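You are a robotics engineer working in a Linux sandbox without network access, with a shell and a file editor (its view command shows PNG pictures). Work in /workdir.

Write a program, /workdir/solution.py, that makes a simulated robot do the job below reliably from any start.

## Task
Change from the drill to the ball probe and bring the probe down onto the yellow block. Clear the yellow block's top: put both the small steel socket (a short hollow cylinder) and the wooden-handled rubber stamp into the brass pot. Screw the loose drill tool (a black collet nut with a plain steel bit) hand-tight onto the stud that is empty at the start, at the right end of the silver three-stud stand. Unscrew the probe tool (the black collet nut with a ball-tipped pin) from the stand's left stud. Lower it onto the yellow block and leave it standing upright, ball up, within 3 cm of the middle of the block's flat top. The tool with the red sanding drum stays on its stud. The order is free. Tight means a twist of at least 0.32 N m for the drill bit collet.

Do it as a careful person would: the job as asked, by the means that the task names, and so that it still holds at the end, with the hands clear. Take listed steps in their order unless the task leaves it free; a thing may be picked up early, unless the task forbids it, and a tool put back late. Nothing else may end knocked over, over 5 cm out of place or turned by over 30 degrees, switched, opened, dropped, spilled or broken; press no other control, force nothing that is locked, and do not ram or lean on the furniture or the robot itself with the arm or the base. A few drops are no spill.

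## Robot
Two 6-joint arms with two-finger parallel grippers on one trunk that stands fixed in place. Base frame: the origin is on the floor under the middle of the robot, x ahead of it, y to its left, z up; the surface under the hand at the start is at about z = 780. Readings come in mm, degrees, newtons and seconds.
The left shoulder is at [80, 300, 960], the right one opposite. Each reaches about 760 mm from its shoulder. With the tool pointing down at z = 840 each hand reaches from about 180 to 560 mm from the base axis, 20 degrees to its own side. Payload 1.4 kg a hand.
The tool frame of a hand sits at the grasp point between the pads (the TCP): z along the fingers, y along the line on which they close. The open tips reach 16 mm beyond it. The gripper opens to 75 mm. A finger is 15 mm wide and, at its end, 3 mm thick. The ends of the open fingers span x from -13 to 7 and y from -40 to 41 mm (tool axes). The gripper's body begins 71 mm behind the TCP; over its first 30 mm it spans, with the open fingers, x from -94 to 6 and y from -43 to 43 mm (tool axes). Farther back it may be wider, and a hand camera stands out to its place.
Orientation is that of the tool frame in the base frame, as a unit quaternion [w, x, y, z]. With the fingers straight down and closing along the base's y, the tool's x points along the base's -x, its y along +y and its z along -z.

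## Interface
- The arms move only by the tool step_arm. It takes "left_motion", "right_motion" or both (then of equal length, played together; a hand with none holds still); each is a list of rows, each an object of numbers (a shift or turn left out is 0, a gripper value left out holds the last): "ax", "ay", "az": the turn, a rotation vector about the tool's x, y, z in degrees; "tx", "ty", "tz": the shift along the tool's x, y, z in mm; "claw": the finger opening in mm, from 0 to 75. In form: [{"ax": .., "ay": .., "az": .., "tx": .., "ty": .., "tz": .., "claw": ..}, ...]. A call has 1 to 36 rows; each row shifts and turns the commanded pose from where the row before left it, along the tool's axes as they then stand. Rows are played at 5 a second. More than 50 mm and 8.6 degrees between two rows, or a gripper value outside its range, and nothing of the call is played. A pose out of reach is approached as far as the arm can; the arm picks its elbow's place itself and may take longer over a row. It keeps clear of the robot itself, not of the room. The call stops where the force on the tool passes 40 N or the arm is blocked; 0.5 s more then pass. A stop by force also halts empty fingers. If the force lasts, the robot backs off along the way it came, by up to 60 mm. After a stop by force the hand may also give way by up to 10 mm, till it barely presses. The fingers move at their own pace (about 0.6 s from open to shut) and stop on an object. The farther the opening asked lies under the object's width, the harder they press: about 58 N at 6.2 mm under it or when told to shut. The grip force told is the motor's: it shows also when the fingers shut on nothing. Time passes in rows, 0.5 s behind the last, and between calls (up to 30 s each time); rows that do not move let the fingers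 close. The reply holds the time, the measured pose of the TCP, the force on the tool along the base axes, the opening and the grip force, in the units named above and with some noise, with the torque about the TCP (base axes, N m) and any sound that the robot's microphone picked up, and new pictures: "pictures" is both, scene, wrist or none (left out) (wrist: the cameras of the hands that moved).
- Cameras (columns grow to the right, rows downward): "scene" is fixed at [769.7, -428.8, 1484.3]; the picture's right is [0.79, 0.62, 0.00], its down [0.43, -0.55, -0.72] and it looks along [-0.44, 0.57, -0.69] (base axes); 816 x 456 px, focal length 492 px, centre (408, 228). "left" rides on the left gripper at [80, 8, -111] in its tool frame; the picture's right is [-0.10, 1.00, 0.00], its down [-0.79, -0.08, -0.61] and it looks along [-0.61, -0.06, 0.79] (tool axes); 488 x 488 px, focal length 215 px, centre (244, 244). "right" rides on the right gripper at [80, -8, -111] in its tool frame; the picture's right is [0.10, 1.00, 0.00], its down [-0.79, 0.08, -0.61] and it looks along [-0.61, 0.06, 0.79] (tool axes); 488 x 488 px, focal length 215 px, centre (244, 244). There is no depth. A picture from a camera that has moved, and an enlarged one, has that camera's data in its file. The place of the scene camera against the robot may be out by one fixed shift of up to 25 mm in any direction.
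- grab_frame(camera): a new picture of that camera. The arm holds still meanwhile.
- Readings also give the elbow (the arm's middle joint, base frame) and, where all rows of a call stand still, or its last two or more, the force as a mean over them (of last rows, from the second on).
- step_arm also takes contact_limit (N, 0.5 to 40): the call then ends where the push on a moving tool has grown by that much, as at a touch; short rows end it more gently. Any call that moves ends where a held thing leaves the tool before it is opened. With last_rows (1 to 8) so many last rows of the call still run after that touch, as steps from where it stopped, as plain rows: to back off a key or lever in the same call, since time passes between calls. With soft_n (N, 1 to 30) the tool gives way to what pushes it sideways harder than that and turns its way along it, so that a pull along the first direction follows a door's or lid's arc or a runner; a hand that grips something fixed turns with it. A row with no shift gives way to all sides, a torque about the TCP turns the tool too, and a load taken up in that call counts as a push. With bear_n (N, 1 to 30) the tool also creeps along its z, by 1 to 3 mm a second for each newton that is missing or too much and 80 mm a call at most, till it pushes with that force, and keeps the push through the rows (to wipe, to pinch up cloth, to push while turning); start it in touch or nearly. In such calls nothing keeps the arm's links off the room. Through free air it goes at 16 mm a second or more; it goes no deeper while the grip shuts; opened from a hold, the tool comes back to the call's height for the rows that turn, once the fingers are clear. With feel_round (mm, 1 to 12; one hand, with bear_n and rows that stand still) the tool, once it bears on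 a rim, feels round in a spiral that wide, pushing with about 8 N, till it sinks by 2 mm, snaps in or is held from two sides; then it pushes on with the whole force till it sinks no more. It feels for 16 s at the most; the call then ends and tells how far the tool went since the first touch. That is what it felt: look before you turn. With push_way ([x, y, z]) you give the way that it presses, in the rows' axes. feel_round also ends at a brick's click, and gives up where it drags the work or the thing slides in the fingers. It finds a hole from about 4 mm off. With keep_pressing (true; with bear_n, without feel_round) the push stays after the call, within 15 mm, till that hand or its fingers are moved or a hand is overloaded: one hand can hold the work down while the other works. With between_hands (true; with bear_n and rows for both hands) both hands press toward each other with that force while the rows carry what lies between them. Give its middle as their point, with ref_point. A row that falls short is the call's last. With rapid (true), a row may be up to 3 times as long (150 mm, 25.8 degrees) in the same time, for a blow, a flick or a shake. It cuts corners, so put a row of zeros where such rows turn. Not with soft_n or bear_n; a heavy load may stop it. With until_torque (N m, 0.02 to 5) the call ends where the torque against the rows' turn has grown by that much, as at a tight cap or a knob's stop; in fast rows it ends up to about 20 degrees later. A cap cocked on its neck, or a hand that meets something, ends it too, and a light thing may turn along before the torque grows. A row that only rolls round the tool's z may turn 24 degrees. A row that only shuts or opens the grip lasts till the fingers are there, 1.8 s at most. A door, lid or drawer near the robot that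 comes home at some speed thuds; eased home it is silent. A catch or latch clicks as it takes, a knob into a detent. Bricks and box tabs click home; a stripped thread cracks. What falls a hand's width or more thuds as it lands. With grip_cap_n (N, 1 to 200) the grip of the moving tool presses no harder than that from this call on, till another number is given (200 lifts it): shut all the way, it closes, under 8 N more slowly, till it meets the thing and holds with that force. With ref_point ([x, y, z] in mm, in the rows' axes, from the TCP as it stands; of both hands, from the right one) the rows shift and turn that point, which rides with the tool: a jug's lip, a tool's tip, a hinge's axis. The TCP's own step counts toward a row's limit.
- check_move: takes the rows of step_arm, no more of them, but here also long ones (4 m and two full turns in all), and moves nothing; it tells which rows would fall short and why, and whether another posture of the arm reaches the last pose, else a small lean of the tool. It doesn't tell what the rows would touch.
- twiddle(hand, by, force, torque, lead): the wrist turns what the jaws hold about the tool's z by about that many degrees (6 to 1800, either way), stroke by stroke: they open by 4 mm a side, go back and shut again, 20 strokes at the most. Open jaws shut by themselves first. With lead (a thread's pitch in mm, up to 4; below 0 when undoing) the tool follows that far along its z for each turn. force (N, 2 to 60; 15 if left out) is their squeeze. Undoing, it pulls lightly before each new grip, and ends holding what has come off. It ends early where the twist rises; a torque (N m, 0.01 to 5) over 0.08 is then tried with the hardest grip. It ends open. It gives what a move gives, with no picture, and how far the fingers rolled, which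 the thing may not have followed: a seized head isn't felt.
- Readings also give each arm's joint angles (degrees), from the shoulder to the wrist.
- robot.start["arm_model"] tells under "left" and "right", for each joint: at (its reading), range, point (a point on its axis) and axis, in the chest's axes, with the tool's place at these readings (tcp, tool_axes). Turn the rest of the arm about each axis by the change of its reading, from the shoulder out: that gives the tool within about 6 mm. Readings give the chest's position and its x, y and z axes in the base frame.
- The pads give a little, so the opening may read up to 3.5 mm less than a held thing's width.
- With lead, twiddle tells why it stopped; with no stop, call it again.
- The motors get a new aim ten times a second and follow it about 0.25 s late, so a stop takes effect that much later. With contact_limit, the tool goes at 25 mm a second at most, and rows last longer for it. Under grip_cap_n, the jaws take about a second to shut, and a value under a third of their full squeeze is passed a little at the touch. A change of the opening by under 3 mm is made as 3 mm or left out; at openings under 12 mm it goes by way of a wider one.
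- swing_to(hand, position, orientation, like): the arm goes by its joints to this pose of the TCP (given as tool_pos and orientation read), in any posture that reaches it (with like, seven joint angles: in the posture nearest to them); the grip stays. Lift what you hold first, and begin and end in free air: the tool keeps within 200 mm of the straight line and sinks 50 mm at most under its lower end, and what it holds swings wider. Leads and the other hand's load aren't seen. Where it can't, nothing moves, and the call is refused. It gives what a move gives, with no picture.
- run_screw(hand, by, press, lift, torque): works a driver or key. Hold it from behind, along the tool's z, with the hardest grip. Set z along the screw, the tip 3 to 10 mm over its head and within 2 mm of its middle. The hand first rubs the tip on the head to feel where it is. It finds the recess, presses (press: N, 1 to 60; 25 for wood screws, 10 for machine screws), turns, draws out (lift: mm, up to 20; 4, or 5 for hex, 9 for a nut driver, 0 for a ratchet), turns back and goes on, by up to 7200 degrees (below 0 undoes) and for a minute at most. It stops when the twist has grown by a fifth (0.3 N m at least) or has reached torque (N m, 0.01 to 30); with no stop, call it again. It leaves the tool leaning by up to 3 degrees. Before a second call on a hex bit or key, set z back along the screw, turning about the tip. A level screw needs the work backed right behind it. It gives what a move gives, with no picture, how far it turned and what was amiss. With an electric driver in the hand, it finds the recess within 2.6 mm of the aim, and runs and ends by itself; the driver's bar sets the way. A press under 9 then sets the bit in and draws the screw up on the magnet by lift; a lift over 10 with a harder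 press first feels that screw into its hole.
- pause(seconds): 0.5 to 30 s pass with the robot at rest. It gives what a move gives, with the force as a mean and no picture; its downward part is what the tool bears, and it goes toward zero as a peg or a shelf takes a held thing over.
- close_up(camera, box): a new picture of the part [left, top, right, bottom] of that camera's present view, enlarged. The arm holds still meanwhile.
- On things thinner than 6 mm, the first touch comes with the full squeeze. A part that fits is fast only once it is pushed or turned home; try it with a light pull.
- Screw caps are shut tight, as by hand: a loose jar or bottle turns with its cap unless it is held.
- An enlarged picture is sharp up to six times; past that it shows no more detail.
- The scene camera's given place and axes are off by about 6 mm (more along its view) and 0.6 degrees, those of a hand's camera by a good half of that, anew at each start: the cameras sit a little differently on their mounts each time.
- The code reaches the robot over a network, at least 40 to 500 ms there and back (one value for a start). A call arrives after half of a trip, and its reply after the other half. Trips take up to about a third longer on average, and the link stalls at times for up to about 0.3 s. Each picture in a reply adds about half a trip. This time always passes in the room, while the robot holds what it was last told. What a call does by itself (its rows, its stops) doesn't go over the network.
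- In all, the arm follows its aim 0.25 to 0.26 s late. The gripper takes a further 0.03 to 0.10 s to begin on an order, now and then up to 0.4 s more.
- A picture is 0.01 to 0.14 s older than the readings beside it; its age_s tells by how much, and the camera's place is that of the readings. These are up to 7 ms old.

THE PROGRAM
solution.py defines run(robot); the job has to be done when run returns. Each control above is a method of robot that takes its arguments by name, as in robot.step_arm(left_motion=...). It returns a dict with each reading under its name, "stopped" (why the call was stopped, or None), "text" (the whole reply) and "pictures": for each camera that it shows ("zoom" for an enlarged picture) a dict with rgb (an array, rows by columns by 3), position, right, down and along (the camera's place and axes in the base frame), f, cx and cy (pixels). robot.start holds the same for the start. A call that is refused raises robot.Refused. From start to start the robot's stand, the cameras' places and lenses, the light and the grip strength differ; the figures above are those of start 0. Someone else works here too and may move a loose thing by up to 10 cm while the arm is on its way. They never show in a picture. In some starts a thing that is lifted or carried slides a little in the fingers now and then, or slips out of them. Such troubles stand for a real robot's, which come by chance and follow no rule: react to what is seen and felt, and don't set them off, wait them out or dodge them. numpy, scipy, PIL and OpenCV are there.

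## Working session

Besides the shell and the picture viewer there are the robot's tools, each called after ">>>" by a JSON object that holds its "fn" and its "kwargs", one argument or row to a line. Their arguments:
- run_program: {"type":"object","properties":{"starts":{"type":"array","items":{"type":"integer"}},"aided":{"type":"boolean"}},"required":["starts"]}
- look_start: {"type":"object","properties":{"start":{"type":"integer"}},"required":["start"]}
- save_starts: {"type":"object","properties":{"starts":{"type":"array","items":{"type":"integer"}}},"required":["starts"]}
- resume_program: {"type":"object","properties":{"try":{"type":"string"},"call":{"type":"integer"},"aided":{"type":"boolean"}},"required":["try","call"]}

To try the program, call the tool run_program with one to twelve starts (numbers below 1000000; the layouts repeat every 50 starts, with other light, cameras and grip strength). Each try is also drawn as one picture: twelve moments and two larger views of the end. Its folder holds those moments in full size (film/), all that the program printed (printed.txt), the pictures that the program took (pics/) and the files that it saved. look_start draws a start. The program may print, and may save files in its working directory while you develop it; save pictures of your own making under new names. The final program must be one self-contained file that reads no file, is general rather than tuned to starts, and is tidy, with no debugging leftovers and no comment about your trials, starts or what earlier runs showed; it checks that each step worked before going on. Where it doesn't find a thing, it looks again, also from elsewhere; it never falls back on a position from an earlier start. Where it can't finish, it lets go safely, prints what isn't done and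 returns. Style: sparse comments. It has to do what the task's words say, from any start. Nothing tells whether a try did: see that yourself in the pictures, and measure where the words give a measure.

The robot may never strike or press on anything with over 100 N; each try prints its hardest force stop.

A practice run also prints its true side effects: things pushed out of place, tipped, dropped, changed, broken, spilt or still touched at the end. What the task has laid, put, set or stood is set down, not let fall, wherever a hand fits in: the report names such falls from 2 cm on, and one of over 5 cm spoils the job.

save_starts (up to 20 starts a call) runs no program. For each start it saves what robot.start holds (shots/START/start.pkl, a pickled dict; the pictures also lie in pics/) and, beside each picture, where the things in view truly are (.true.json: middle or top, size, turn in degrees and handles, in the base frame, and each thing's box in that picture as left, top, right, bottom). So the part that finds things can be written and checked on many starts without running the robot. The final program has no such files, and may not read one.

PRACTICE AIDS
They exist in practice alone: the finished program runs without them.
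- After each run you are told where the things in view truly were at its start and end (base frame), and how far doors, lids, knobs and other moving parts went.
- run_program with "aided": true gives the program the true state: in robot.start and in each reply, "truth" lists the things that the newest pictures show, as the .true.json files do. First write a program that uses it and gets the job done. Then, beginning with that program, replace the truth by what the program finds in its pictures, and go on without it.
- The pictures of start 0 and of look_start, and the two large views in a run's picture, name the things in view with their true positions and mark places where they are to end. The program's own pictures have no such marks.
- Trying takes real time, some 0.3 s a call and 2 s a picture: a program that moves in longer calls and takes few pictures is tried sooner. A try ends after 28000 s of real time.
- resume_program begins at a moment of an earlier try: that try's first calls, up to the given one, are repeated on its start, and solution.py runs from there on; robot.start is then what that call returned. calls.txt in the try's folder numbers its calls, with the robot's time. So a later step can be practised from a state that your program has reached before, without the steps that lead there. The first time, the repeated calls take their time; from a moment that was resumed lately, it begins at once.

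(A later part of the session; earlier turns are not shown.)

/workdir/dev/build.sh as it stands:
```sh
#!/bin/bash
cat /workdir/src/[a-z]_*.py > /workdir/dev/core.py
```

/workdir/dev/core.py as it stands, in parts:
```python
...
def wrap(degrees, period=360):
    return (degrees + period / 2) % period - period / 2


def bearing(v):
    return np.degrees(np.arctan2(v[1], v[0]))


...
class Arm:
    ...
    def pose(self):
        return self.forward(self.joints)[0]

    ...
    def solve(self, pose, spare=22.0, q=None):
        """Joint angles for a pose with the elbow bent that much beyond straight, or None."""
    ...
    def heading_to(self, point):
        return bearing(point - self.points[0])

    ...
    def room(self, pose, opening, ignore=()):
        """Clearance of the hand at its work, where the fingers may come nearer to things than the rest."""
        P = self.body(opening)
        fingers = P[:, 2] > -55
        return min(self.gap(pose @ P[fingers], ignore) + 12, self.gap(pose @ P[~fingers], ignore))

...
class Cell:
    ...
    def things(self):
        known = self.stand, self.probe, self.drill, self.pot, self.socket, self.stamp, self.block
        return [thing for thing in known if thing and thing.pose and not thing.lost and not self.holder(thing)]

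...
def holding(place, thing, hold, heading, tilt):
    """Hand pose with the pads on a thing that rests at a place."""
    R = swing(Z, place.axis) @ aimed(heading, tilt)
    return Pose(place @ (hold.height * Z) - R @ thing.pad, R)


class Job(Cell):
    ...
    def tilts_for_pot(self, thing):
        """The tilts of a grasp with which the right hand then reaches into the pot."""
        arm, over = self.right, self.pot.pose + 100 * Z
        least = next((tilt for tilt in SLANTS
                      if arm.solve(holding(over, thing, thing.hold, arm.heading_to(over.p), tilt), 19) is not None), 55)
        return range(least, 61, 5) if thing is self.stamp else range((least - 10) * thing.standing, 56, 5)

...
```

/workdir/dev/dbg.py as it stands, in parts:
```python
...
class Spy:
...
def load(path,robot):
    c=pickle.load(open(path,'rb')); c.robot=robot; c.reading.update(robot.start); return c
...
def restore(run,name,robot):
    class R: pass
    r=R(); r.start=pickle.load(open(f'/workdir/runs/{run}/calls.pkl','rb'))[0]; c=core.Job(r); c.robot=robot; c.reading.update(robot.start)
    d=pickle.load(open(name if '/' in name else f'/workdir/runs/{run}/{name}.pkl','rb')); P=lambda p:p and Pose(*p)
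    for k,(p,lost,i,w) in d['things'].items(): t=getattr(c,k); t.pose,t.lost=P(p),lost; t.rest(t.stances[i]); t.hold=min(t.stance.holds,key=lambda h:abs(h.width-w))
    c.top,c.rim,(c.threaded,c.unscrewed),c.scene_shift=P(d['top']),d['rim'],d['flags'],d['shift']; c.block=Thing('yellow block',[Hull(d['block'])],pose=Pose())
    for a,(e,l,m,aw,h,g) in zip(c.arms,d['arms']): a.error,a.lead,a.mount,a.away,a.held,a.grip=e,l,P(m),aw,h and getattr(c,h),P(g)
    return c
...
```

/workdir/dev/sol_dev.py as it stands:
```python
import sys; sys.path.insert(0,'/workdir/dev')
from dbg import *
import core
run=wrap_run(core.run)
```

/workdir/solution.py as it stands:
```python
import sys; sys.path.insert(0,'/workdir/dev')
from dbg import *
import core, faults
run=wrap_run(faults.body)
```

```bash
cd /workdir/dev; cat > t1.py <<'E'
import os; os.chdir('/tmp')
import sys; sys.path.insert(0,'/workdir/dev')
from dbg import *
class Rb: start={}
for run,st in (('025_start2','state_213'),('025_start3','state_217'),('025_start6','state_262')):
    rb=Rb(); calls=pickle.load(open(f'/workdir/runs/{run}/calls.pkl','rb')); n=int(st[-3:]); rd={}
    for c in calls[1][:n]: rd.update(c[2])
    rb.start=rd; del calls
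    c=restore(run,st,rb); s=c.socket
    print(run,'socket',s.pose.p,'axis bearing',bearing(s.pose.R[:,0]),s.standing,'top',c.top.p,'tilts',c.tilts_for_pot(s),'things',[t.name for t in c.things()])
    for arm in c.arms:
        nat=arm.heading_to(s.pose.p); print(' ',arm.side,'natural',nat)
        for hold in s.stance.holds:
            for way in hold.ways:
                h=bearing(s.pose.R[:,0])+way; out=''
                for tilt in range(-10,70,5):
                    p=holding(s.pose,s,hold,h,tilt); q=arm.solve(p,19); q2=q is not None and arm.solve(p+25*Z,19,q) is not None
                    out+=f' {tilt}:'+('-' if q is None else ('%d'%arm.room(p,hold.width+18,[s]))+('' if q2 else '^'))
                print('    w',hold.width,'aside %4.0f'%wrap(h-nat),out)
E
python3 t1.py
```

```text
025_start2 socket [595.3  89.2 833.4] axis bearing -15.345065761226186 False top [633.2  66.5 830.9] tilts range(0, 56, 5) things ['stand', 'probe tool', 'drill tool', 'brass pot', 'socket', 'stamp', 'yellow block']
  left natural -21.472487572525527
    w 17.8 aside    6  -10:- -5:- 0:- 5:- 10:- 15:- 20:- 25:- 30:4 35:0 40:0 45:-7 50:-12 55:-11 60:-10 65:-10
    w 17.8 aside -174  -10:- -5:- 0:- 5:- 10:- 15:- 20:- 25:- 30:- 35:- 40:- 45:- 50:- 55:- 60:- 65:-
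    w 28 aside   96  -10:- -5:- 0:- 5:- 10:- 15:- 20:- 25:- 30:- 35:- 40:- 45:- 50:- 55:- 60:- 65:-
    w 28 aside  -84  -10:- -5:- 0:- 5:- 10:- 15:- 20:- 25:- 30:- 35:- 40:- 45:- 50:- 55:- 60:- 65:-
  right natural 36.03349806940852
    w 17.8 aside  -51  -10:- -5:- 0:- 5:- 10:- 15:- 20:- 25:- 30:- 35:- 40:- 45:- 50:- 55:- 60:- 65:-10^
    w 17.8 aside  129  -10:- -5:- 0:- 5:- 10:- 15:- 20:- 25:- 30:- 35:- 40:- 45:- 50:- 55:- 60:- 65:-
    w 28 aside   39  -10:- -5:- 0:- 5:- 10:- 15:- 20:- 25:- 30:- 35:- 40:- 45:- 50:- 55:-11 60:-23 65:-33
    w 28 aside -141  -10:- -5:- 0:- 5:- 10:- 15:- 20:- 25:- 30:- 35:- 40:- 45:- 50:- 55:- 60:- 65:-
025_start3 socket [589.6 151.  831. ] axis bearing 129.07082636874438 False top [627.1 168.7 832.3] tilts range(0, 56, 5) things ['stand', 'probe tool', 'drill tool', 'brass pot', 'socket', 'stamp', 'yellow block']
  left natural -15.713898650212531
    w 17.8 aside  145  -10:- -5:- 0:- 5:- 10:- 15:- 20:- 25:- 30:- 35:- 40:- 45:- 50:- 55:- 60:- 65:-
    w 17.8 aside  -35  -10:- -5:- 0:- 5:- 10:- 15:13^ 20:13 25:12 30:12 35:12 40:12 45:12 50:12 55:10 60:0 65:-2
    w 28 aside -125  -10:- -5:- 0:- 5:- 10:- 15:- 20:- 25:- 30:- 35:- 40:- 45:- 50:- 55:- 60:- 65:-
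    w 28 aside   55  -10:- -5:- 0:- 5:- 10:- 15:- 20:10 25:10 30:10 35:4 40:0 45:-1 50:-8 55:-7 60:-9 65:-10
  right natural 40.411872982362254
    w 17.8 aside   89  -10:- -5:- 0:- 5:- 10:- 15:- 20:- 25:- 30:- 35:- 40:- 45:- 50:- 55:- 60:- 65:-
    w 17.8 aside  -91  -10:- -5:- 0:- 5:- 10:- 15:- 20:- 25:- 30:- 35:- 40:- 45:- 50:- 55:- 60:- 65:-
    w 28 aside  179  -10:- -5:- 0:- 5:- 10:- 15:- 20:- 25:- 30:- 35:- 40:- 45:- 50:- 55:- 60:- 65:-
    w 28 aside   -1  -10:- -5:- 0:- 5:- 10:- 15:- 20:- 25:- 30:- 35:- 40:- 45:- 50:-8 55:-7 60:-9 65:-10
025_start6 socket [660.9 142.3 834.3] axis bearing -84.78509550872836 False top [685.  104.6 831.1] tilts range(0, 56, 5) things ['stand', 'probe tool', 'drill tool', 'brass pot', 'socket', 'stamp', 'yellow block']
  left natural -14.693434170622039
    w 17.8 aside  -70  -10:- -5:- 0:- 5:- 10:- 15:- 20:- 25:- 30:- 35:- 40:- 45:- 50:- 55:- 60:- 65:-
    w 17.8 aside  110  -10:- -5:- 0:- 5:- 10:- 15:- 20:- 25:- 30:- 35:- 40:- 45:- 50:- 55:- 60:- 65:-
    w 28 aside   20  -10:- -5:- 0:- 5:- 10:- 15:- 20:- 25:- 30:- 35:- 40:5^ 45:-1 50:-4 55:-10 60:-7 65:-9
    w 28 aside -160  -10:- -5:- 0:- 5:- 10:- 15:- 20:- 25:- 30:- 35:- 40:- 45:- 50:- 55:- 60:- 65:-
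  right natural 36.36523633473967
    w 17.8 aside -121  -10:- -5:- 0:- 5:- 10:- 15:- 20:- 25:- 30:- 35:- 40:- 45:- 50:- 55:- 60:- 65:-
    w 17.8 aside   59  -10:- -5:- 0:- 5:- 10:- 15:- 20:- 25:- 30:- 35:- 40:- 45:- 50:- 55:- 60:- 65:-
    w 28 aside  -31  -10:- -5:- 0:- 5:- 10:- 15:- 20:- 25:- 30:- 35:- 40:- 45:- 50:- 55:- 60:- 65:-
    w 28 aside  149  -10:- -5:- 0:- 5:- 10:- 15:- 20:- 25:- 30:- 35:- 40:- 45:- 50:- 55:- 60:- 65:-
```

```bash
cd /workdir; dev/build.sh; cp dev/sol_dev.py solution.py; cp -r src src_026; cp dev/core.py dev/core_026.py; du -sh runs; df -h /workdir | tail -1
```

```text
3.6G	runs
/dev/vda        252G  5.5G   76G   7% /
```

>>> {"fn": "run_program", "kwargs": {
  "starts": [26,28,29,30,31,32,33,34,35,36,37,38]
}}

```text
start 26: the program ran to its end; ended at 744 s after 390 calls; force stops 0; side effects: none; picture: runs/026_start26/film.png
truly, at the start (base frame, mm): socket middle [680.0, 144.0, 852.0], turned -90.0 degrees; brass oil pot middle [700.0, -120.0, 820.0], turned -90.0 degrees; rubber stamp middle [680.0, 78.0, 872.0], turned -90.0 degrees; right collet stud middle [500.0, -5.0, 809.0], turned -90.0 degrees; left collet stud middle [500.0, 165.0, 809.0], turned -90.0 degrees; ball probe collet middle [500.0, 165.0, 853.0], turned -90.0 degrees; yellow block top top [680.0, 110.0, 835.0], turned 0.0 degrees; sanding block middle [480.0, 480.0, 795.0], turned -80.0 degrees; sanding drum collet middle [500.0, 80.0, 853.0], turned -90.0 degrees; drill bit collet middle [590.0, -110.0, 817.0], turned -90.0 degrees; small yellow block middle [678.0, 110.0, 813.0], turned 0.0 degrees; sponge middle [480.0, 630.0, 796.0]; index card middle [610.0, 640.0, 781.0], turned -95.0 degrees
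truly, at the end (base frame, mm): socket middle [738.0, 138.0, 852.0], turned -39.0 degrees; brass oil pot middle [709.0, -119.0, 820.0], turned -85.0 degrees; rubber stamp middle [708.0, -120.0, 835.0], turned -136.0 degrees; right collet stud middle [500.0, -5.0, 809.0], turned -90.0 degrees; left collet stud middle [500.0, 165.0, 809.0], turned -90.0 degrees; ball probe collet middle [684.0, 106.0, 873.0], turned -25.0 degrees; yellow block top top [680.0, 110.0, 835.0], turned 0.0 degrees; sanding block middle [480.0, 480.0, 795.0], turned -80.0 degrees; sponge middle [480.0, 630.0, 796.0]; sanding drum collet middle [500.0, 80.0, 853.0], turned -90.0 degrees; drill bit collet middle [500.0, -5.0, 853.0], turned -11.0 degrees
Not done: put the socket into the pot (the socket cannot be passed to the right hand).

start 28: the program ran to its end; ended at 724 s after 436 calls; force stops 0; side effects: stamp is still touched; picture: runs/026_start28/film.png
truly, at the start (base frame, mm): socket middle [630.0, 194.0, 852.0], turned -90.0 degrees; brass oil pot middle [650.0, -70.0, 820.0], turned -90.0 degrees; rubber stamp middle [630.0, 128.0, 872.0], turned -90.0 degrees; right collet stud middle [450.0, 45.0, 809.0], turned -90.0 degrees; left collet stud middle [450.0, 215.0, 809.0], turned -90.0 degrees; ball probe collet middle [450.0, 215.0, 853.0], turned -90.0 degrees; yellow block top top [630.0, 160.0, 835.0], turned 0.0 degrees; sanding drum collet middle [450.0, 130.0, 853.0], turned -90.0 degrees; sanding block middle [430.0, 530.0, 795.0], turned -80.0 degrees; small yellow block middle [628.0, 160.0, 813.0], turned 0.0 degrees; drill bit collet middle [540.0, -60.0, 817.0], turned -90.0 degrees; sponge middle [430.0, 680.0, 796.0];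 index card middle [560.0, 690.0, 781.0], turned -95.0 degrees
truly, at the end (base frame, mm): socket middle [651.0, -77.0, 798.0], turned -140.0 degrees; brass oil pot middle [627.0, -75.0, 820.0], turned -85.0 degrees; rubber stamp middle [276.0, -350.0, 969.0], turned -127.0 degrees; right collet stud middle [450.0, 45.0, 809.0], turned -90.0 degrees; left collet stud middle [450.0, 215.0, 809.0], turned -90.0 degrees; ball probe collet middle [634.0, 160.0, 873.0], turned -14.0 degrees; yellow block top top [630.0, 160.0, 835.0], turned 0.0 degrees; sanding block middle [430.0, 530.0, 795.0], turned -80.0 degrees; sanding drum collet middle [450.0, 130.0, 853.0], turned -90.0 degrees; drill bit collet middle [450.0, 45.0, 853.0], turned -17.0 degrees; sponge middle [430.0, 680.0, 796.0]; small yellow block middle [628.0, 160.0, 813.0], turned 0.0 degrees

start 29: the program ran to its end; ended at 694 s after 383 calls; force stops 0; side effects: none; picture: runs/026_start29/film.png
truly, at the start (base frame, mm): socket middle [630.0, 144.0, 852.0], turned -90.0 degrees; brass oil pot middle [650.0, -120.0, 820.0], turned -90.0 degrees; rubber stamp middle [630.0, 78.0, 872.0], turned -90.0 degrees; right collet stud middle [450.0, -5.0, 809.0], turned -90.0 degrees; left collet stud middle [450.0, 165.0, 809.0], turned -90.0 degrees; ball probe collet middle [450.0, 165.0, 853.0], turned -90.0 degrees; yellow block top top [630.0, 110.0, 835.0], turned 0.0 degrees; sanding block middle [430.0, 480.0, 795.0], turned -80.0 degrees; sanding drum collet middle [450.0, 80.0, 853.0], turned -90.0 degrees; drill bit collet middle [540.0, -110.0, 817.0], turned -90.0 degrees; small yellow block middle [628.0, 110.0, 813.0], turned 0.0 degrees; index card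 middle [560.0, 640.0, 781.0], turned -95.0 degrees; molded cover middle [730.0, 570.0, 797.0], turned -86.0 degrees
truly, at the end (base frame, mm): socket middle [675.0, -115.0, 798.0], turned -121.0 degrees; brass oil pot middle [654.0, -120.0, 820.0], turned -89.0 degrees; rubber stamp middle [641.0, -123.0, 843.0], turned -104.0 degrees; right collet stud middle [450.0, -5.0, 809.0], turned -90.0 degrees; left collet stud middle [450.0, 165.0, 809.0], turned -90.0 degrees; ball probe collet middle [636.0, 107.0, 873.0], turned -23.0 degrees; yellow block top top [630.0, 110.0, 835.0], turned 0.0 degrees; sanding block middle [430.0, 480.0, 795.0], turned -80.0 degrees; sanding drum collet middle [450.0, 80.0, 853.0], turned -90.0 degrees; drill bit collet middle [450.0, -5.0, 853.0], turned -15.0 degrees

start 30: the program ran to its end; ended at 640 s after 401 calls; force stops 0; side effects: none; picture: runs/026_start30/film.png
truly, at the start (base frame, mm): socket middle [580.0, 144.0, 852.0], turned -90.0 degrees; brass oil pot middle [600.0, -120.0, 820.0], turned -90.0 degrees; rubber stamp middle [580.0, 78.0, 872.0], turned -90.0 degrees; right collet stud middle [400.0, -5.0, 809.0], turned -90.0 degrees; left collet stud middle [400.0, 165.0, 809.0], turned -90.0 degrees; ball probe collet middle [400.0, 165.0, 853.0], turned -90.0 degrees; yellow block top top [580.0, 110.0, 835.0], turned 0.0 degrees; sanding block middle [380.0, 480.0, 795.0], turned -80.0 degrees; sanding drum collet middle [400.0, 80.0, 853.0], turned -90.0 degrees; drill bit collet middle [490.0, -110.0, 817.0], turned -90.0 degrees; small yellow block middle [578.0, 110.0, 813.0], turned 0.0 degrees; sponge middle [380.0, 630.0, 796.0]; index card middle [510.0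, 640.0, 781.0], turned -95.0 degrees; plastic offcut middle [775.0, 350.0, 786.0], turned -90.0 degrees; molded cover middle [680.0, 570.0, 797.0], turned -86.0 degrees; scrap tin middle [800.0, 350.0, 818.0], turned -90.0 degrees
truly, at the end (base frame, mm): socket middle [626.0, -108.0, 798.0], turned -121.0 degrees; brass oil pot middle [605.0, -121.0, 820.0], turned -88.0 degrees; rubber stamp middle [593.0, -127.0, 841.0], turned -108.0 degrees; right collet stud middle [400.0, -5.0, 809.0], turned -90.0 degrees; left collet stud middle [400.0, 165.0, 809.0], turned -90.0 degrees; ball probe collet middle [578.0, 109.0, 873.0], turned -135.0 degrees; yellow block top top [580.0, 110.0, 835.0], turned 0.0 degrees; sanding block middle [380.0, 480.0, 795.0], turned -80.0 degrees; sanding drum collet middle [400.0, 80.0, 853.0], turned -90.0 degrees; sponge middle [380.0, 630.0, 796.0]; index card middle [510.0, 640.0, 781.0], turned -95.0 degrees; drill bit collet middle [400.0, -5.0, 853.0], turned -5.0 degrees; small yellow block middle [578.0, 110.0, 813.0], turned 0.0 degrees

start 31: the program ran to its end; ended at 756 s after 473 calls; force stops 0; side effects: none; picture: runs/026_start31/film.png
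truly, at the start (base frame, mm): socket middle [680.0, 144.0, 852.0], turned -90.0 degrees; brass oil pot middle [700.0, -120.0, 820.0], turned -90.0 degrees; rubber stamp middle [680.0, 78.0, 872.0], turned -90.0 degrees; right collet stud middle [500.0, -5.0, 809.0], turned -90.0 degrees; left collet stud middle [500.0, 165.0, 809.0], turned -90.0 degrees; ball probe collet middle [500.0, 165.0, 853.0], turned -90.0 degrees; yellow block top top [680.0, 110.0, 835.0], turned 0.0 degrees; sanding block middle [480.0, 480.0, 795.0], turned -80.0 degrees; sanding drum collet middle [500.0, 80.0, 853.0], turned -90.0 degrees; drill bit collet middle [590.0, -110.0, 817.0], turned -90.0 degrees; small yellow block middle [678.0, 110.0, 813.0], turned 0.0 degrees; sponge middle [480.0, 630.0, 796.0]; index card middle [610.0, 640.0, 781.0], turned -95.0 degrees
truly, at the end (base frame, mm): socket middle [726.0, -113.0, 798.0], turned -122.0 degrees; brass oil pot middle [702.0, -120.0, 820.0], turned -89.0 degrees; rubber stamp middle [690.0, -124.0, 841.0], turned -135.0 degrees; right collet stud middle [500.0, -5.0, 809.0], turned -90.0 degrees; left collet stud middle [500.0, 165.0, 809.0], turned -90.0 degrees; ball probe collet middle [682.0, 108.0, 873.0], turned -20.0 degrees; yellow block top top [680.0, 110.0, 835.0], turned 0.0 degrees; sanding block middle [480.0, 480.0, 795.0], turned -80.0 degrees; sanding drum collet middle [500.0, 80.0, 853.0], turned -90.0 degrees; sponge middle [480.0, 630.0, 796.0]; drill bit collet middle [500.0, -5.0, 853.0], turned -13.0 degrees

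start 32: the program ran to its end; ended at 677 s after 367 calls; force stops 0; side effects: none; picture: runs/026_start32/film.png
truly, at the start (base frame, mm): socket middle [630.0, 94.0, 852.0], turned -90.0 degrees; brass oil pot middle [650.0, -170.0, 820.0], turned -90.0 degrees; rubber stamp middle [630.0, 28.0, 872.0], turned -90.0 degrees; right collet stud middle [450.0, -55.0, 809.0], turned -90.0 degrees; left collet stud middle [450.0, 115.0, 809.0], turned -90.0 degrees; ball probe collet middle [450.0, 115.0, 853.0], turned -90.0 degrees; yellow block top top [630.0, 60.0, 835.0], turned 0.0 degrees; sanding block middle [430.0, 430.0, 795.0], turned -80.0 degrees; drill bit collet middle [540.0, -160.0, 817.0], turned -90.0 degrees; sanding drum collet middle [450.0, 30.0, 853.0], turned -90.0 degrees; sponge middle [430.0, 580.0, 796.0]; small yellow block middle [628.0, 60.0, 813.0], turned 0.0 degrees; index card middle [560.0, 590.0, 781.0], turned -95.0 degrees; molded cover middle [730.0, 520.0, 797.0], turned -86.0 degrees; marker pen middle [400.0, 730.0, 789.0], turned -85.0 degrees
truly, at the end (base frame, mm): socket middle [668.0, -166.0, 798.0], turned -106.0 degrees; brass oil pot middle [656.0, -170.0, 820.0], turned -89.0 degrees; rubber stamp middle [641.0, -171.0, 847.0], turned -108.0 degrees; right collet stud middle [450.0, -55.0, 809.0], turned -90.0 degrees; left collet stud middle [450.0, 115.0, 809.0], turned -90.0 degrees; ball probe collet middle [637.0, 64.0, 873.0], turned -100.0 degrees; yellow block top top [630.0, 60.0, 835.0], turned 0.0 degrees; sanding block middle [430.0, 430.0, 795.0], turned -80.0 degrees; sponge middle [430.0, 580.0, 796.0]; drill bit collet middle [450.0, -55.0, 853.0], turned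 -18.0 degrees; sanding drum collet middle [450.0, 30.0, 853.0], turned -90.0 degrees; index card middle [560.0, 590.0, 781.0], turned -95.0 degrees; marker pen middle [400.0, 730.0, 789.0], turned -85.0 degrees

start 33: the program ran to its end; ended at 701 s after 438 calls; force stops 0; side effects: none; picture: runs/026_start33/film.png
truly, at the start (base frame, mm): socket middle [630.0, 194.0, 852.0], turned -90.0 degrees; brass oil pot middle [650.0, -70.0, 820.0], turned -90.0 degrees; rubber stamp middle [630.0, 128.0, 872.0], turned -90.0 degrees; right collet stud middle [450.0, 45.0, 809.0], turned -90.0 degrees; left collet stud middle [450.0, 215.0, 809.0], turned -90.0 degrees; ball probe collet middle [450.0, 215.0, 853.0], turned -90.0 degrees; yellow block top top [630.0, 160.0, 835.0], turned 0.0 degrees; sanding drum collet middle [450.0, 130.0, 853.0], turned -90.0 degrees; sanding block middle [430.0, 530.0, 795.0], turned -80.0 degrees; small yellow block middle [628.0, 160.0, 813.0], turned 0.0 degrees; drill bit collet middle [540.0, -60.0, 817.0], turned -90.0 degrees; sponge middle [430.0, 680.0, 796.0]; index card middle [560.0, 690.0, 781.0], turned -95.0 degrees
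truly, at the end (base frame, mm): socket middle [673.0, -64.0, 798.0], turned -143.0 degrees; brass oil pot middle [652.0, -71.0, 820.0], turned -89.0 degrees; rubber stamp middle [638.0, -73.0, 842.0], turned -108.0 degrees; right collet stud middle [450.0, 45.0, 809.0], turned -90.0 degrees; left collet stud middle [450.0, 215.0, 809.0], turned -90.0 degrees; ball probe collet middle [634.0, 160.0, 873.0], turned -15.0 degrees; yellow block top top [630.0, 160.0, 835.0], turned 0.0 degrees; sanding block middle [430.0, 530.0, 795.0], turned -80.0 degrees; sanding drum collet middle [450.0, 130.0, 853.0], turned -90.0 degrees; drill bit collet middle [450.0, 45.0, 853.0], turned -17.0 degrees; sponge middle [430.0, 680.0, 796.0]; small yellow block middle [628.0, 160.0, 813.0], turned 0.0 degrees

start 34: the program ran to its end; ended at 994 s after 620 calls; force stops 32, the hardest at 46 N; side effects: none; picture: runs/026_start34/film.png
truly, at the start (base frame, mm): socket middle [630.0, 144.0, 852.0], turned -90.0 degrees; brass oil pot middle [650.0, -120.0, 820.0], turned -90.0 degrees; rubber stamp middle [630.0, 78.0, 872.0], turned -90.0 degrees; right collet stud middle [450.0, -5.0, 809.0], turned -90.0 degrees; left collet stud middle [450.0, 165.0, 809.0], turned -90.0 degrees; ball probe collet middle [450.0, 165.0, 853.0], turned -90.0 degrees; yellow block top top [630.0, 110.0, 835.0], turned 0.0 degrees; sanding block middle [430.0, 480.0, 795.0], turned -80.0 degrees; sanding drum collet middle [450.0, 80.0, 853.0], turned -90.0 degrees; drill bit collet middle [540.0, -110.0, 817.0], turned -90.0 degrees; small yellow block middle [628.0, 110.0, 813.0], turned 0.0 degrees; index card middle [560.0, 640.0, 781.0], turned -95.0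 degrees; molded cover middle [730.0, 570.0, 797.0], turned -86.0 degrees
truly, at the end (base frame, mm): socket middle [670.0, -115.0, 798.0], turned -138.0 degrees; brass oil pot middle [650.0, -120.0, 820.0], turned -90.0 degrees; rubber stamp middle [632.0, 77.0, 872.0], turned -93.0 degrees; right collet stud middle [450.0, -5.0, 809.0], turned -90.0 degrees; left collet stud middle [450.0, 165.0, 809.0], turned -90.0 degrees; ball probe collet middle [596.0, 106.0, 873.0], turned -78.0 degrees; yellow block top top [630.0, 110.0, 835.0], turned 0.0 degrees; sanding drum collet middle [450.0, 80.0, 853.0], turned -90.0 degrees; drill bit collet middle [450.0, -5.0, 853.0], turned -11.0 degrees
Not done: put the socket into the pot (the fingers missed the socket).
Not done: put the stamp into the pot (the right arm has no free way to [640.  69. 937.]).
Not done: stand the probe tool on the block (the probe tool cannot be set down at [641. 108. 832.]).

start 35: the program ran to its end; ended at 717 s after 481 calls; force stops 0; side effects: none; picture: runs/026_start35/film.png
truly, at the start (base frame, mm): socket middle [680.0, 144.0, 852.0], turned -90.0 degrees; brass oil pot middle [700.0, -120.0, 820.0], turned -90.0 degrees; rubber stamp middle [680.0, 78.0, 872.0], turned -90.0 degrees; right collet stud middle [500.0, -5.0, 809.0], turned -90.0 degrees; left collet stud middle [500.0, 165.0, 809.0], turned -90.0 degrees; ball probe collet middle [500.0, 165.0, 853.0], turned -90.0 degrees; yellow block top top [680.0, 110.0, 835.0], turned 0.0 degrees; sanding block middle [480.0, 480.0, 795.0], turned -80.0 degrees; sanding drum collet middle [500.0, 80.0, 853.0], turned -90.0 degrees; drill bit collet middle [590.0, -110.0, 817.0], turned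 -90.0 degrees; small yellow block middle [678.0, 110.0, 813.0], turned 0.0 degrees; sponge middle [480.0, 630.0, 796.0]; index card middle [610.0, 640.0, 781.0], turned -95.0 degrees
truly, at the end (base frame, mm): socket middle [732.0, -115.0, 798.0], turned -132.0 degrees; brass oil pot middle [708.0, -120.0, 820.0], turned -91.0 degrees; rubber stamp middle [695.0, -123.0, 841.0], turned -142.0 degrees; right collet stud middle [500.0, -5.0, 809.0], turned -90.0 degrees; left collet stud middle [500.0, 165.0, 809.0], turned -90.0 degrees; ball probe collet middle [688.0, 108.0, 873.0], turned -22.0 degrees; yellow block top top [680.0, 110.0, 835.0], turned 0.0 degrees; sanding block middle [480.0, 480.0, 795.0], turned -80.0 degrees; sanding drum collet middle [500.0, 80.0, 853.0], turned -90.0 degrees; sponge middle [480.0, 630.0, 796.0]; drill bit collet middle [500.0, -5.0, 853.0], turned -12.0 degrees

start 36: the program ran to its end; ended at 665 s after 426 calls; force stops 0; side effects: none; picture: runs/026_start36/film.png
truly, at the start (base frame, mm): socket middle [630.0, 94.0, 852.0], turned -90.0 degrees; brass oil pot middle [650.0, -170.0, 820.0], turned -90.0 degrees; rubber stamp middle [630.0, 28.0, 872.0], turned -90.0 degrees; right collet stud middle [450.0, -55.0, 809.0], turned -90.0 degrees; left collet stud middle [450.0, 115.0, 809.0], turned -90.0 degrees; ball probe collet middle [450.0, 115.0, 853.0], turned -90.0 degrees; yellow block top top [630.0, 60.0, 835.0], turned 0.0 degrees; sanding block middle [430.0, 430.0, 795.0], turned -80.0 degrees; drill bit collet middle [540.0, -160.0, 817.0], turned -90.0 degrees; sanding drum collet middle [450.0, 30.0, 853.0], turned -90.0 degrees; sponge middle [430.0, 580.0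, 796.0]; small yellow block middle [628.0, 60.0, 813.0], turned 0.0 degrees; index card middle [560.0, 590.0, 781.0], turned -95.0 degrees; molded cover middle [730.0, 520.0, 797.0], turned -86.0 degrees
truly, at the end (base frame, mm): socket middle [683.0, -165.0, 798.0], turned -133.0 degrees; brass oil pot middle [659.0, -169.0, 820.0], turned -90.0 degrees; rubber stamp middle [648.0, -172.0, 841.0], turned -105.0 degrees; right collet stud middle [450.0, -55.0, 809.0], turned -90.0 degrees; left collet stud middle [450.0, 115.0, 809.0], turned -90.0 degrees; ball probe collet middle [638.0, 58.0, 873.0], turned -83.0 degrees; yellow block top top [630.0, 60.0, 835.0], turned 0.0 degrees; drill bit collet middle [450.0, -55.0, 853.0], turned -16.0 degrees; sanding drum collet middle [450.0, 30.0, 853.0], turned -90.0 degrees

start 37: the program ran to its end; ended at 690 s after 402 calls; force stops 0; side effects: none; picture: runs/026_start37/film.png
truly, at the start (base frame, mm): socket middle [630.0, 194.0, 852.0], turned -90.0 degrees; brass oil pot middle [650.0, -70.0, 820.0], turned -90.0 degrees; rubber stamp middle [630.0, 128.0, 872.0], turned -90.0 degrees; right collet stud middle [450.0, 45.0, 809.0], turned -90.0 degrees; left collet stud middle [450.0, 215.0, 809.0], turned -90.0 degrees; ball probe collet middle [450.0, 215.0, 853.0], turned -90.0 degrees; sanding drum collet middle [450.0, 130.0, 853.0], turned -90.0 degrees; sanding block middle [430.0, 530.0, 795.0], turned -80.0 degrees; small yellow block middle [628.0, 160.0, 813.0], turned 0.0 degrees; drill bit collet middle [540.0, -60.0, 817.0], turned -90.0 degrees; sponge middle [430.0, 680.0, 796.0]; index card middle [560.0, 690.0, 781.0], turned -95.0 degrees
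truly, at the end (base frame, mm): socket middle [672.0, -64.0, 798.0], turned -143.0 degrees; brass oil pot middle [655.0, -71.0, 820.0], turned -89.0 degrees; rubber stamp middle [641.0, -74.0, 844.0], turned -106.0 degrees; right collet stud middle [450.0, 45.0, 809.0], turned -90.0 degrees; left collet stud middle [450.0, 215.0, 809.0], turned -90.0 degrees; ball probe collet middle [636.0, 159.0, 873.0], turned -77.0 degrees; yellow block top top [630.0, 160.0, 835.0], turned 0.0 degrees; sanding block middle [430.0, 530.0, 795.0], turned -80.0 degrees; sanding drum collet middle [450.0, 130.0, 853.0], turned -90.0 degrees; drill bit collet middle [450.0, 45.0, 853.0], turned -16.0 degrees; sponge middle [430.0, 680.0, 796.0]; small yellow block middle [628.0, 160.0, 813.0], turned 0.0 degrees

start 38: the program ran to its end; ended at 703 s after 366 calls; force stops 0; side effects: none; picture: runs/026_start38/film.png
truly, at the start (base frame, mm): socket middle [630.0, 144.0, 852.0], turned -90.0 degrees; brass oil pot middle [650.0, -120.0, 820.0], turned -90.0 degrees; rubber stamp middle [630.0, 78.0, 872.0], turned -90.0 degrees; right collet stud middle [450.0, -5.0, 809.0], turned -90.0 degrees; left collet stud middle [450.0, 165.0, 809.0], turned -90.0 degrees; ball probe collet middle [450.0, 165.0, 853.0], turned -90.0 degrees; yellow block top top [630.0, 110.0, 835.0], turned 0.0 degrees; sanding block middle [430.0, 480.0, 795.0], turned -80.0 degrees; sanding drum collet middle [450.0, 80.0, 853.0], turned -90.0 degrees; drill bit collet middle [540.0, -110.0, 817.0], turned -90.0 degrees; small yellow block middle [628.0, 110.0, 813.0], turned 0.0 degrees; sponge middle [430.0, 630.0, 796.0]; index card middle [560.0, 640.0, 781.0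], turned -95.0 degrees; molded cover middle [730.0, 570.0, 797.0], turned -86.0 degrees
truly, at the end (base frame, mm): socket middle [678.0, -115.0, 798.0], turned -123.0 degrees; brass oil pot middle [655.0, -122.0, 820.0], turned -88.0 degrees; rubber stamp middle [642.0, -125.0, 841.0], turned -105.0 degrees; right collet stud middle [450.0, -5.0, 809.0], turned -90.0 degrees; left collet stud middle [450.0, 165.0, 809.0], turned -90.0 degrees; ball probe collet middle [637.0, 107.0, 873.0], turned -33.0 degrees; yellow block top top [630.0, 110.0, 835.0], turned 0.0 degrees; sanding block middle [430.0, 480.0, 795.0], turned -80.0 degrees; sanding drum collet middle [450.0, 80.0, 853.0], turned -90.0 degrees; sponge middle [430.0, 630.0, 796.0]; drill bit collet middle [450.0, -5.0, 853.0], turned -18.0 degrees; index card middle [560.0, 640.0, 781.0], turned -95.0 degrees
```

```bash
cd /workdir; for s in 26 28 34; do echo "== $s"; grep -E "^X!|BUG" runs/026_start$s/log.txt | cut -c1-200 | uniq -c | head -40; done; for s in 29 30 31 32 33 35 36 37 38; do echo "== $s"; grep -E "^X!|BUG" runs/026_start$s/log.txt | cut -c1-200 | uniq -c | head; done
```

```text
== 26
      1 X! pick: the socket was not where it had been
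      1 X! carry: the socket was not where it had been
      1 X! pass_over: the socket was not where it had been
      1 X! put_in_pot: the socket was not where it had been
      1 X! pass_over: the socket cannot be passed to the right hand
      1 X! put_in_pot: the socket cannot be passed to the right hand
      1 X! pass_over: the socket cannot be passed to the right hand
      1 X! put_in_pot: the socket cannot be passed to the right hand
      1 X! pass_over: the socket cannot be passed to the right hand
      1 X! put_in_pot: the socket cannot be passed to the right hand
      1 X! pass_over: the socket cannot be passed to the right hand
      1 X! put_in_pot: the socket cannot be passed to the right hand
      1 X! pass_over: the socket cannot be passed to the right hand
      1 X! put_in_pot: the socket cannot be passed to the right hand
      1 X! pass_over: the socket cannot be passed to the right hand
      1 X! put_in_pot: the socket cannot be passed to the right hand
      1 X! pass_over: the socket cannot be passed to the right hand
      1 X! put_in_pot: the socket cannot be passed to the right hand
      1 X! pass_over: the socket cannot be passed to the right hand
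      1 X! put_in_pot: the socket cannot be passed to the right hand
      1 X! pass_over: the socket cannot be passed to the right hand
      1 X! put_in_pot: the socket cannot be passed to the right hand
      1 X! pass_over: the socket cannot be passed to the right hand
      1 X! put_in_pot: the socket cannot be passed to the right hand
== 28
      1 X! pick: the socket was not where it had been
      1 X! carry: the socket was not where it had been
      1 X! pass_over: the socket was not where it had been
      1 X! put_in_pot: the socket was not where it had been
      1 X! pass_over: the socket cannot be passed to the right hand
      1 X! put_in_pot: the socket cannot be passed to the right hand
      1 X! pass_over: the socket cannot be passed to the right hand
      1 X! put_in_pot: the socket cannot be passed to the right hand
      1 X! pass_over: the socket cannot be passed to the right hand
      1 X! put_in_pot: the socket cannot be passed to the right hand
      1 X! pass_over: the socket cannot be passed to the right hand
      1 X! put_in_pot: the socket cannot be passed to the right hand
      1 X! pass_over: the socket cannot be passed to the right hand
      1 X! put_in_pot: the socket cannot be passed to the right hand
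== 34
      1 X! put_in_pot: the socket is not in the pot
      1 X! pick: the fingers missed the socket
      1 X! put_in_pot: the fingers missed the socket
      1 X! pick: the fingers missed the socket
      1 X! put_in_pot: the fingers missed the socket
      1 X! pick: the right arm has no free way to [ 543. -205.  837.]
      1 X! put_in_pot: the right arm has no free way to [ 543. -205.  837.]
      1 X! pick: the right arm has no free way to [ 543. -205.  837.]
      1 X! put_in_pot: the right arm has no free way to [ 543. -205.  837.]
      1 X! pick: the right arm has no free way to [640.  69. 937.]
      1 X! put_in_pot: the right arm has no free way to [640.  69. 937.]
      1 X! pick: the right arm has no free way to [640.  69. 937.]
      1 X! put_in_pot: the right arm has no free way to [640.  69. 937.]
      1 X! pick: the right arm has no free way to [640.  69. 937.]
      1 X! put_in_pot: the right arm has no free way to [640.  69. 937.]
      1 X! pick: the right arm has no free way to [640.  69. 937.]
      1 X! put_in_pot: the right arm has no free way to [640.  69. 937.]
      1 X! pick: the right arm has no free way to [640.  69. 937.]
      1 X! put_in_pot: the right arm has no free way to [640.  69. 937.]
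      1 X! pick: the right arm has no free way to [ 543. -205.  837.]
      1 X! put_in_pot: the right arm has no free way to [ 543. -205.  837.]
      1 X! pick: the right arm has no free way to [ 543. -205.  837.]
      1 X! put_in_pot: the right arm has no free way to [ 543. -205.  837.]
      1 X! pick: the right arm has no free way to [ 543. -205.  837.]
      1 X! put_in_pot: the right arm has no free way to [ 543. -205.  837.]
      1 X! pick: the right arm has no free way to [ 543. -205.  837.]
      1 X! put_in_pot: the right arm has no free way to [ 543. -205.  837.]
      1 X! pick: the socket was not where it had been
      1 X! put_in_pot: the socket was not where it had been
      1 X! pick: the fingers missed the socket
      1 X! put_in_pot: the fingers missed the socket
      1 X! set_down: the probe tool cannot be set down at [641. 108. 832.]
      1 X! carry: the probe tool cannot be set down at [641. 108. 832.]
      1 X! move_probe: the probe tool cannot be set down at [641. 108. 832.]
      1 X! set_down: the probe tool cannot be set down at [641. 108. 832.]
      1 X! carry: the probe tool cannot be set down at [641. 108. 832.]
      1 X! move_probe: the probe tool cannot be set down at [641. 108. 832.]
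      1 X! set_down: the probe tool cannot be set down at [641. 108. 832.]
      1 X! carry: the probe tool cannot be set down at [641. 108. 832.]
      1 X! move_probe: the probe tool cannot be set down at [641. 108. 832.]
== 29
== 30
== 31
== 32
== 33
== 35
== 36
== 37
== 38
```

```bash
cd /workdir; awk '/X> put_in_pot stamp/{f=1} f{print} /X> move_probe/{exit}' runs/026_start28/log.txt | cut -c1-210 | head -120
```

```text
X> put_in_pot stamp
X> search brass pot
X> search stamp
X> pick stamp
#151 t=297.9 step_arm r n=22 [53.5]  p=[623.9, 123.0, 952.1] F=[6.7, 4.2, 3.2] M=[-0.12, 0.11, 0.03] w=53.1 g=0.0
#152 close_up {'camera': 'right', 'box': [120, 1, 374, 254]}
   detect[42] stamp [632.3 129.3 835.5] [ 3.8  0.2 -0.4] share 0.87 0.8s
#153 t=300.3 step_arm r n=4   p=[627.3, 127.1, 920.2] F=[4.5, 2.9, 2.1] M=[-0.08, 0.12, 0.09] w=53.1 g=0.0
#154 close_up {'camera': 'right', 'box': [150, 89, 341, 280]}
   detect[43] stamp [631.8 129.7 835.7] [ 4.  -0.5 -0.2] share 0.90 0.6s
#155 t=302.2 step_arm r n=3   p=[625.7, 128.1, 902.0] F=[13.7, 8.8, -1.1] M=[0.0, 0.11, -0.01] w=53.1 g=0.1
#156 t=303.3 step_arm r n=2 [0.0]  p=[625.1, 128.0, 900.4] F=[-0.8, -0.7, -0.2] M=[0.04, -0.1, 0.01] w=29.8 g=57.9
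#157 t=304.7 step_arm r n=4   p=[624.5, 128.1, 916.9] F=[0.0, -0.3, -2.3] M=[0.06, -0.04, 0.02] w=29.8 g=57.9
#158 close_up {'camera': 'right', 'box': [144, 117, 342, 315]}
   fit[44] stamp [43.7  0.1 34.2] [  38.4 -115.6  -21.8] moved [-1.4 -0.5 -1.4 -0.1  0.2 -0. ] share 0.94
X> stamp_release
X< stamp_release [-8.  -3.1 74.8] tilt 61 low 15 0.0s
#159 t=308.3 step_arm r n=12   p=[642.3, -69.1, 953.3] F=[0.0, 1.1, -1.0] M=[0.05, -0.02, -0.04] w=29.8 g=57.9
#160 close_up {'camera': 'right', 'box': [143, 120, 341, 318]}
   fit[45] stamp [43.8  0.  33.9] [  38.1 -115.7  -21.6] moved [ 0.2 -0.1 -0.3 -0.3  0.  -0.1] share 0.93
#161 close_up {'camera': 'right', 'box': [114, 0, 399, 285]}
   detect[46] brass pot [649.4 -77.9 782.5] [-0.2 -0.7  0. ] share 0.88 0.4s
X> stamp_release
X< stamp_release [-7.2 -2.2 74.9] tilt 60 low 19 0.0s
#162 t=310.3 step_arm r n=3   p=[643.8, -73.3, 943.9] F=[-0.5, -0.4, 1.2] M=[0.01, 0.11, -0.03] w=29.8 g=58.4
#163 t=311.1 step_arm r n=1   p=[643.4, -73.7, 928.8] F=[-5.7, -2.3, 0.2] M=[0.05, -0.08, -0.02] w=29.8 g=58.2
#164 t=312.0 step_arm r n=1   p=[643.9, -74.5, 930.1] F=[3.6, 1.4, 0.5] M=[-0.05, 0.11, 0.11] w=29.8 g=58.2
#165 close_up {'camera': 'right', 'box': [147, 0, 366, 219]}
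   detect[47] brass pot [648.7 -77.7 782.4] [-0.3 -1.2  0. ] share 0.98 0.3s
X> stamp_release
X< stamp_release [-7.7 -2.1 74.8] tilt 61 low 18 0.0s
#166 t=313.3 step_arm r n=1   p=[643.3, -72.9, 928.0] F=[1.3, 0.4, 1.0] M=[0.04, 0.03, 0.06] w=29.8 g=58.3
#167 t=315.3 step_arm r n=7   p=[645.3, -72.1, 887.3] F=[1.0, 0.5, 1.6] M=[-0.02, 0.07, 0.02] w=29.8 g=58.2
#168 t=316.0 step_arm r n=1   p=[644.7, -72.9, 879.2] F=[-0.1, 0.4, 1.3] M=[-0.06, 0.05, 0.04] w=29.8 g=57.8
#169 t=316.8 step_arm r n=1   p=[644.6, -72.7, 875.7] F=[2.5, 0.7, 1.1] M=[-0.03, 0.07, 0.02] w=29.8 g=58.2
#170 t=317.6 step_arm r n=1   p=[644.6, -72.9, 871.7] F=[0.9, 0.2, 2.0] M=[-0.03, 0.08, 0.01] w=29.8 g=58.1
#171 t=318.3 step_arm r n=1   p=[645.5, -72.2, 870.0] F=[-0.5, -0.8, 2.5] M=[-0.06, 0.14, 0.01] w=29.8 g=58.2
#172 t=319.1 step_arm r n=1   p=[646.8, -72.0, 869.8] F=[0.3, 0.1, 2.6] M=[0.01, 0.12, 0.05] w=29.8 g=57.6
#173 t=320.0 step_arm r n=1   p=[648.3, -71.3, 868.7] F=[1.3, 0.3, 3.3] M=[-0.08, 0.13, -0.02] w=29.8 g=57.7
#174 t=320.8 step_arm r n=1   p=[649.6, -70.3, 868.4] F=[-1.2, -0.9, 3.7] M=[-0.04, 0.15, 0.03] w=29.8 g=58.4
#175 t=321.5 step_arm r n=1   p=[651.0, -69.9, 868.0] F=[-1.0, -0.2, 3.6] M=[-0.03, 0.13, 0.02] w=29.8 g=57.9
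X< feel [19.6 12.4]
#176 t=322.3 step_arm r n=1   p=[650.9, -70.0, 868.9] F=[-2.0, -1.6, 0.4] M=[0.03, -0.12, 0.0] w=29.8 g=58.3
X> release 10 110
#177 t=323.5 step_arm r n=2 [39.8]  p=[650.2, -70.3, 868.0] F=[-2.0, -0.6, 0.8] M=[0.11, -0.04, 0.08] w=39.7 g=0.1
#178 t=325.9 step_arm r n=9   p=[647.8, -70.9, 948.8] F=[-0.3, -0.8, -3.2] M=[0.03, -0.12, 0.05] w=39.7 g=0.1
#179 close_up {'camera': 'right', 'box': [129, 0, 389, 259]}
   detect[48] brass pot [654.7 -75.2 782.2] [-0.6  0.3  0. ] share 0.72 0.6s
X> search brass pot
X> search stamp
#180 grab_frame {'camera': 'right'}
   detect[49] stamp [769.7 -34.6 780.2] [-0.   0.1 24. ] share 0.12 1.6s
   detect[50] stamp share 0.00 0.0s
   detect[51] stamp [657.5 -74.  803.5] [  2.4   3.6 102.6] share 0.29 0.7s
   detect[52] stamp lying share 0.00 1.8s
   detect[53] stamp lying share 0.00 0.0s
   detect[54] stamp lying share 0.00 0.8s
#181 t=335.9 step_arm r n=16   p=[302.2, -358.9, 982.9] F=[4.4, -0.3, 2.4] M=[-0.02, 0.01, 0.02] w=39.7 g=0.0
#182 close_up {'camera': 'scene', 'box': [178, 193, 649, 456]}
   detect[55] stamp [649.2 -66.4 780. ] [ 0.7 -1.  -8.6] share 0.71 1.2s
   detect[56] stamp share 0.00 0.1s
   detect[57] stamp [651.7 -70.4 802.2] [  2.7  -3.4 164.7] share 0.73 0.9s
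   detect[58] stamp lying [632.9 -54.2 779.9] [   6.3    0.3 -179.4] share 0.41 1.6s
   detect[59] stamp lying share 0.00 0.1s
   detect[60] stamp lying [652.  -87.3 802.3] [   3.1   -3.9 -110.7] share 0.44 0.8s
#183 close_up {'camera': 'scene', 'box': [337, 344, 488, 429]}
   detect[61] stamp [653.1 -71.3 806.6] [  2.4  -3.8 164.6] share 0.80 0.8s
#184 close_up {'camera': 'scene', 'box': [339, 346, 486, 428]}
   detect[62] stamp [652.8 -68.6 794.7] [ 2.6 -1.2 -5.7] share 0.82 0.8s
#185 close_up {'camera': 'scene', 'box': [344, 351, 491, 433]}
   detect[63] stamp lying [656.6 -89.7 810.8] [   2.8   -1.5 -110.3] share 0.47 0.9s
#186 close_up {'camera': 'scene', 'box': [330, 363, 480, 447]}
   detect[64] stamp [657.9 -93.4 773.9] [ 0.1  0.5 74.2] share 0.50 0.7s
#187 close_up {'camera': 'scene', 'box': [349, 349, 492, 429]}
   detect[65] stamp lying [637.5 -58.4 784.4] [ -6.2  -0.6 146.3] share 0.49 0.8s
X> let_go
X> put_in_pot socket
X> search brass pot
X> search socket
X> pass_over socket
X> carry socket
X> pick socket
#188 t=351.4 step_arm l n=16 [39.8]  p=[677.8, 161.8, 896.7] F=[-16.3, 5.2, -2.5] M=[-0.04, -0.06, -0.08] w=40.0 g=0.0
#189 close_up {'camera': 'left', 'box': [164, 89, 301, 227]}
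   detect[66] socket [683.3 150.4 837.9] [ 4.4 -0.4  0. ] share 0.81 0.8s
#190 t=353.6 step_arm l n=3   p=[679.9, 154.9, 881.7] F=[9.0, -1.1, 1.9] M=[0.04, 0.06, -0.1] w=40.0 g=0.0
#191 t=354.4 step_arm l n=1   p=[677.1, 156.0, 863.7] F=[0.6, -0.4, 2.7] M=[0.06, 0.07, -0.01] w=40.0 g=0.2
#192 t=355.2 step_arm l n=1   p=[676.2, 156.4, 863.8] F=[-3.7, 0.7, -0.9] M=[0.02, -0.07, 0.01] w=40.0 g=0.0
#193 t=356.1 step_arm l n=1   p=[676.3, 155.4, 868.9] F=[13.8, -3.3, -1.1] M=[-0.06, 0.05, -0.05] w=40.0 g=0.1
#194 close_up {'camera': 'left', 'box': [197, 166, 278, 247]}
#195 t=357.2 pause r n=0  {'seconds': 0.5} p=[301.1, -359.2, 983.0] F=[3.0, -0.4, 0.5] M=[-0.01, -0.02, 0.0] w=39.7 g=0.0
#196 close_up {'camera': 'left', 'box': [196, 166, 278, 247]}
#197 t=358.4 pause r n=0  {'seconds': 0.5} p=[301.1, -359.2, 983.0] F=[2.4, -0.5, 0.9] M=[-0.02, -0.08, -0.01] w=39.7 g=0.1
#198 close_up {'camera': 'left', 'box': [196, 166, 278, 247]}
#199 t=359.6 pause r n=0  {'seconds': 0.5} p=[301.1, -359.1, 982.9] F=[1.9, -0.3, 0.9] M=[0.02, 0.02, 0.01] w=39.7 g=0.1
   detect[67] socket [683.1 150.9 839.3] [ 4.2 -0.6  0. ] share 0.91 0.4s
#200 t=361.1 step_arm l n=2   p=[675.7, 156.0, 862.9] F=[12.9, -3.3, 0.5] M=[0.03, 0.11, 0.0] w=40.0 g=0.0
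#201 t=361.9 step_arm l n=1   p=[675.7, 155.0, 856.4] F=[-10.1, 3.2, -0.5] M=[-0.06, -0.07, -0.04] w=40.0 g=0.0
#202 t=363.4 step_arm l n=2 [0.0]  p=[674.8, 156.5, 855.6] F=[-6.0, 1.4, 0.7] M=[-0.05, -0.02, 0.0] w=16.0 g=57.9
#203 t=364.8 step_arm l n=4   p=[673.7, 156.5, 870.8] F=[-0.7, 0.1, -3.5] M=[-0.03, -0.07, -0.03] w=16.0 g=57.8
#204 close_up {'camera': 'left', 'box': [194, 182, 286, 274]}
#205 t=366.0 pause r n=0  {'seconds': 0.5} p=[300.9, -359.1, 982.9] F=[2.6, -1.0, -0.2] M=[-0.03, -0.03, -0.02] w=39.7 g=0.1
#206 close_up {'camera': 'left', 'box': [193, 181, 285, 272]}
#207 t=367.2 pause r n=0  {'seconds': 0.5} p=[300.9, -359.1, 982.9] F=[2.1, 0.0, 0.5] M=[-0.01, 0.01, 0.02] w=39.7 g=0.0
#208 close_up {'camera': 'left', 'box': [193, 181, 285, 272]}
#209 t=368.3 pause r n=0  {'seconds': 0.5} p=[300.8, -359.1, 982.9] F=[2.5, -0.5, 0.0] M=[-0.05, -0.06, 0.02] w=39.7 g=0.0
   fit[68] socket [ 7.2 -0.  22.9] [ -14.9 -133.6    6.6] moved [ 0.5 -0.7  1.7 -0.2  1.2  0.2] share 0.73
X> set_down
#210 t=373.2 step_arm l n=17   p=[567.5, 91.2, 883.0] F=[0.0, 0.2, 1.7] M=[0.05, 0.05, 0.07] w=16.0 g=57.9
#211 close_up {'camera': 'left', 'box': [194, 181, 284, 271]}
#212 t=374.4 pause r n=0  {'seconds': 0.5} p=[300.8, -359.0, 982.7] F=[1.8, -0.5, -0.7] M=[0.02, -0.02, 0.02] w=39.7 g=0.1
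#213 close_up {'camera': 'left', 'box': [194, 183, 285, 274]}
#214 t=375.6 pause r n=0  {'seconds': 0.5} p=[300.8, -359.0, 982.7] F=[0.8, -0.5, -0.2] M=[0.02, -0.01, -0.01] w=39.7 g=0.1
#215 close_up {'camera': 'left', 'box': [194, 183, 285, 274]}
#216 t=376.8 pause r n=0  {'seconds': 0.5} p=[300.7, -359.0, 982.7] F=[2.2, 0.0, 0.6] M=[-0.03, -0.01, 0.0] w=39.7 g=0.1
   fit[69] socket [ 7.   0.  23.2] [ -15.  -133.8    6.4] moved [-0.2  0.   0.3  0.1 -0.2 -0.1] share 0.87
#217 t=378.4 step_arm l n=3   p=[567.2, 90.7, 865.0] F=[-0.4, 0.5, 1.6] M=[0.06, 0.07, 0.03] w=16.0 g=57.6
#218 t=379.1 step_arm l n=1   p=[567.0, 91.2, 861.4] F=[-0.4, 0.0, 1.7] M=[0.03, 0.05, 0.04] w=16.0 g=57.6
#219 t=379.9 step_arm l n=1   p=[567.1, 91.3, 856.7] F=[-1.9, 0.4, 1.8] M=[0.02, 0.04, 0.07] w=16.0 g=58.3
#220 t=380.7 step_arm l n=1   p=[566.9, 90.9, 852.6] F=[-0.6, 0.8, 1.9] M=[0.09, 0.07, 0.06] w=16.0 g=58.0
```

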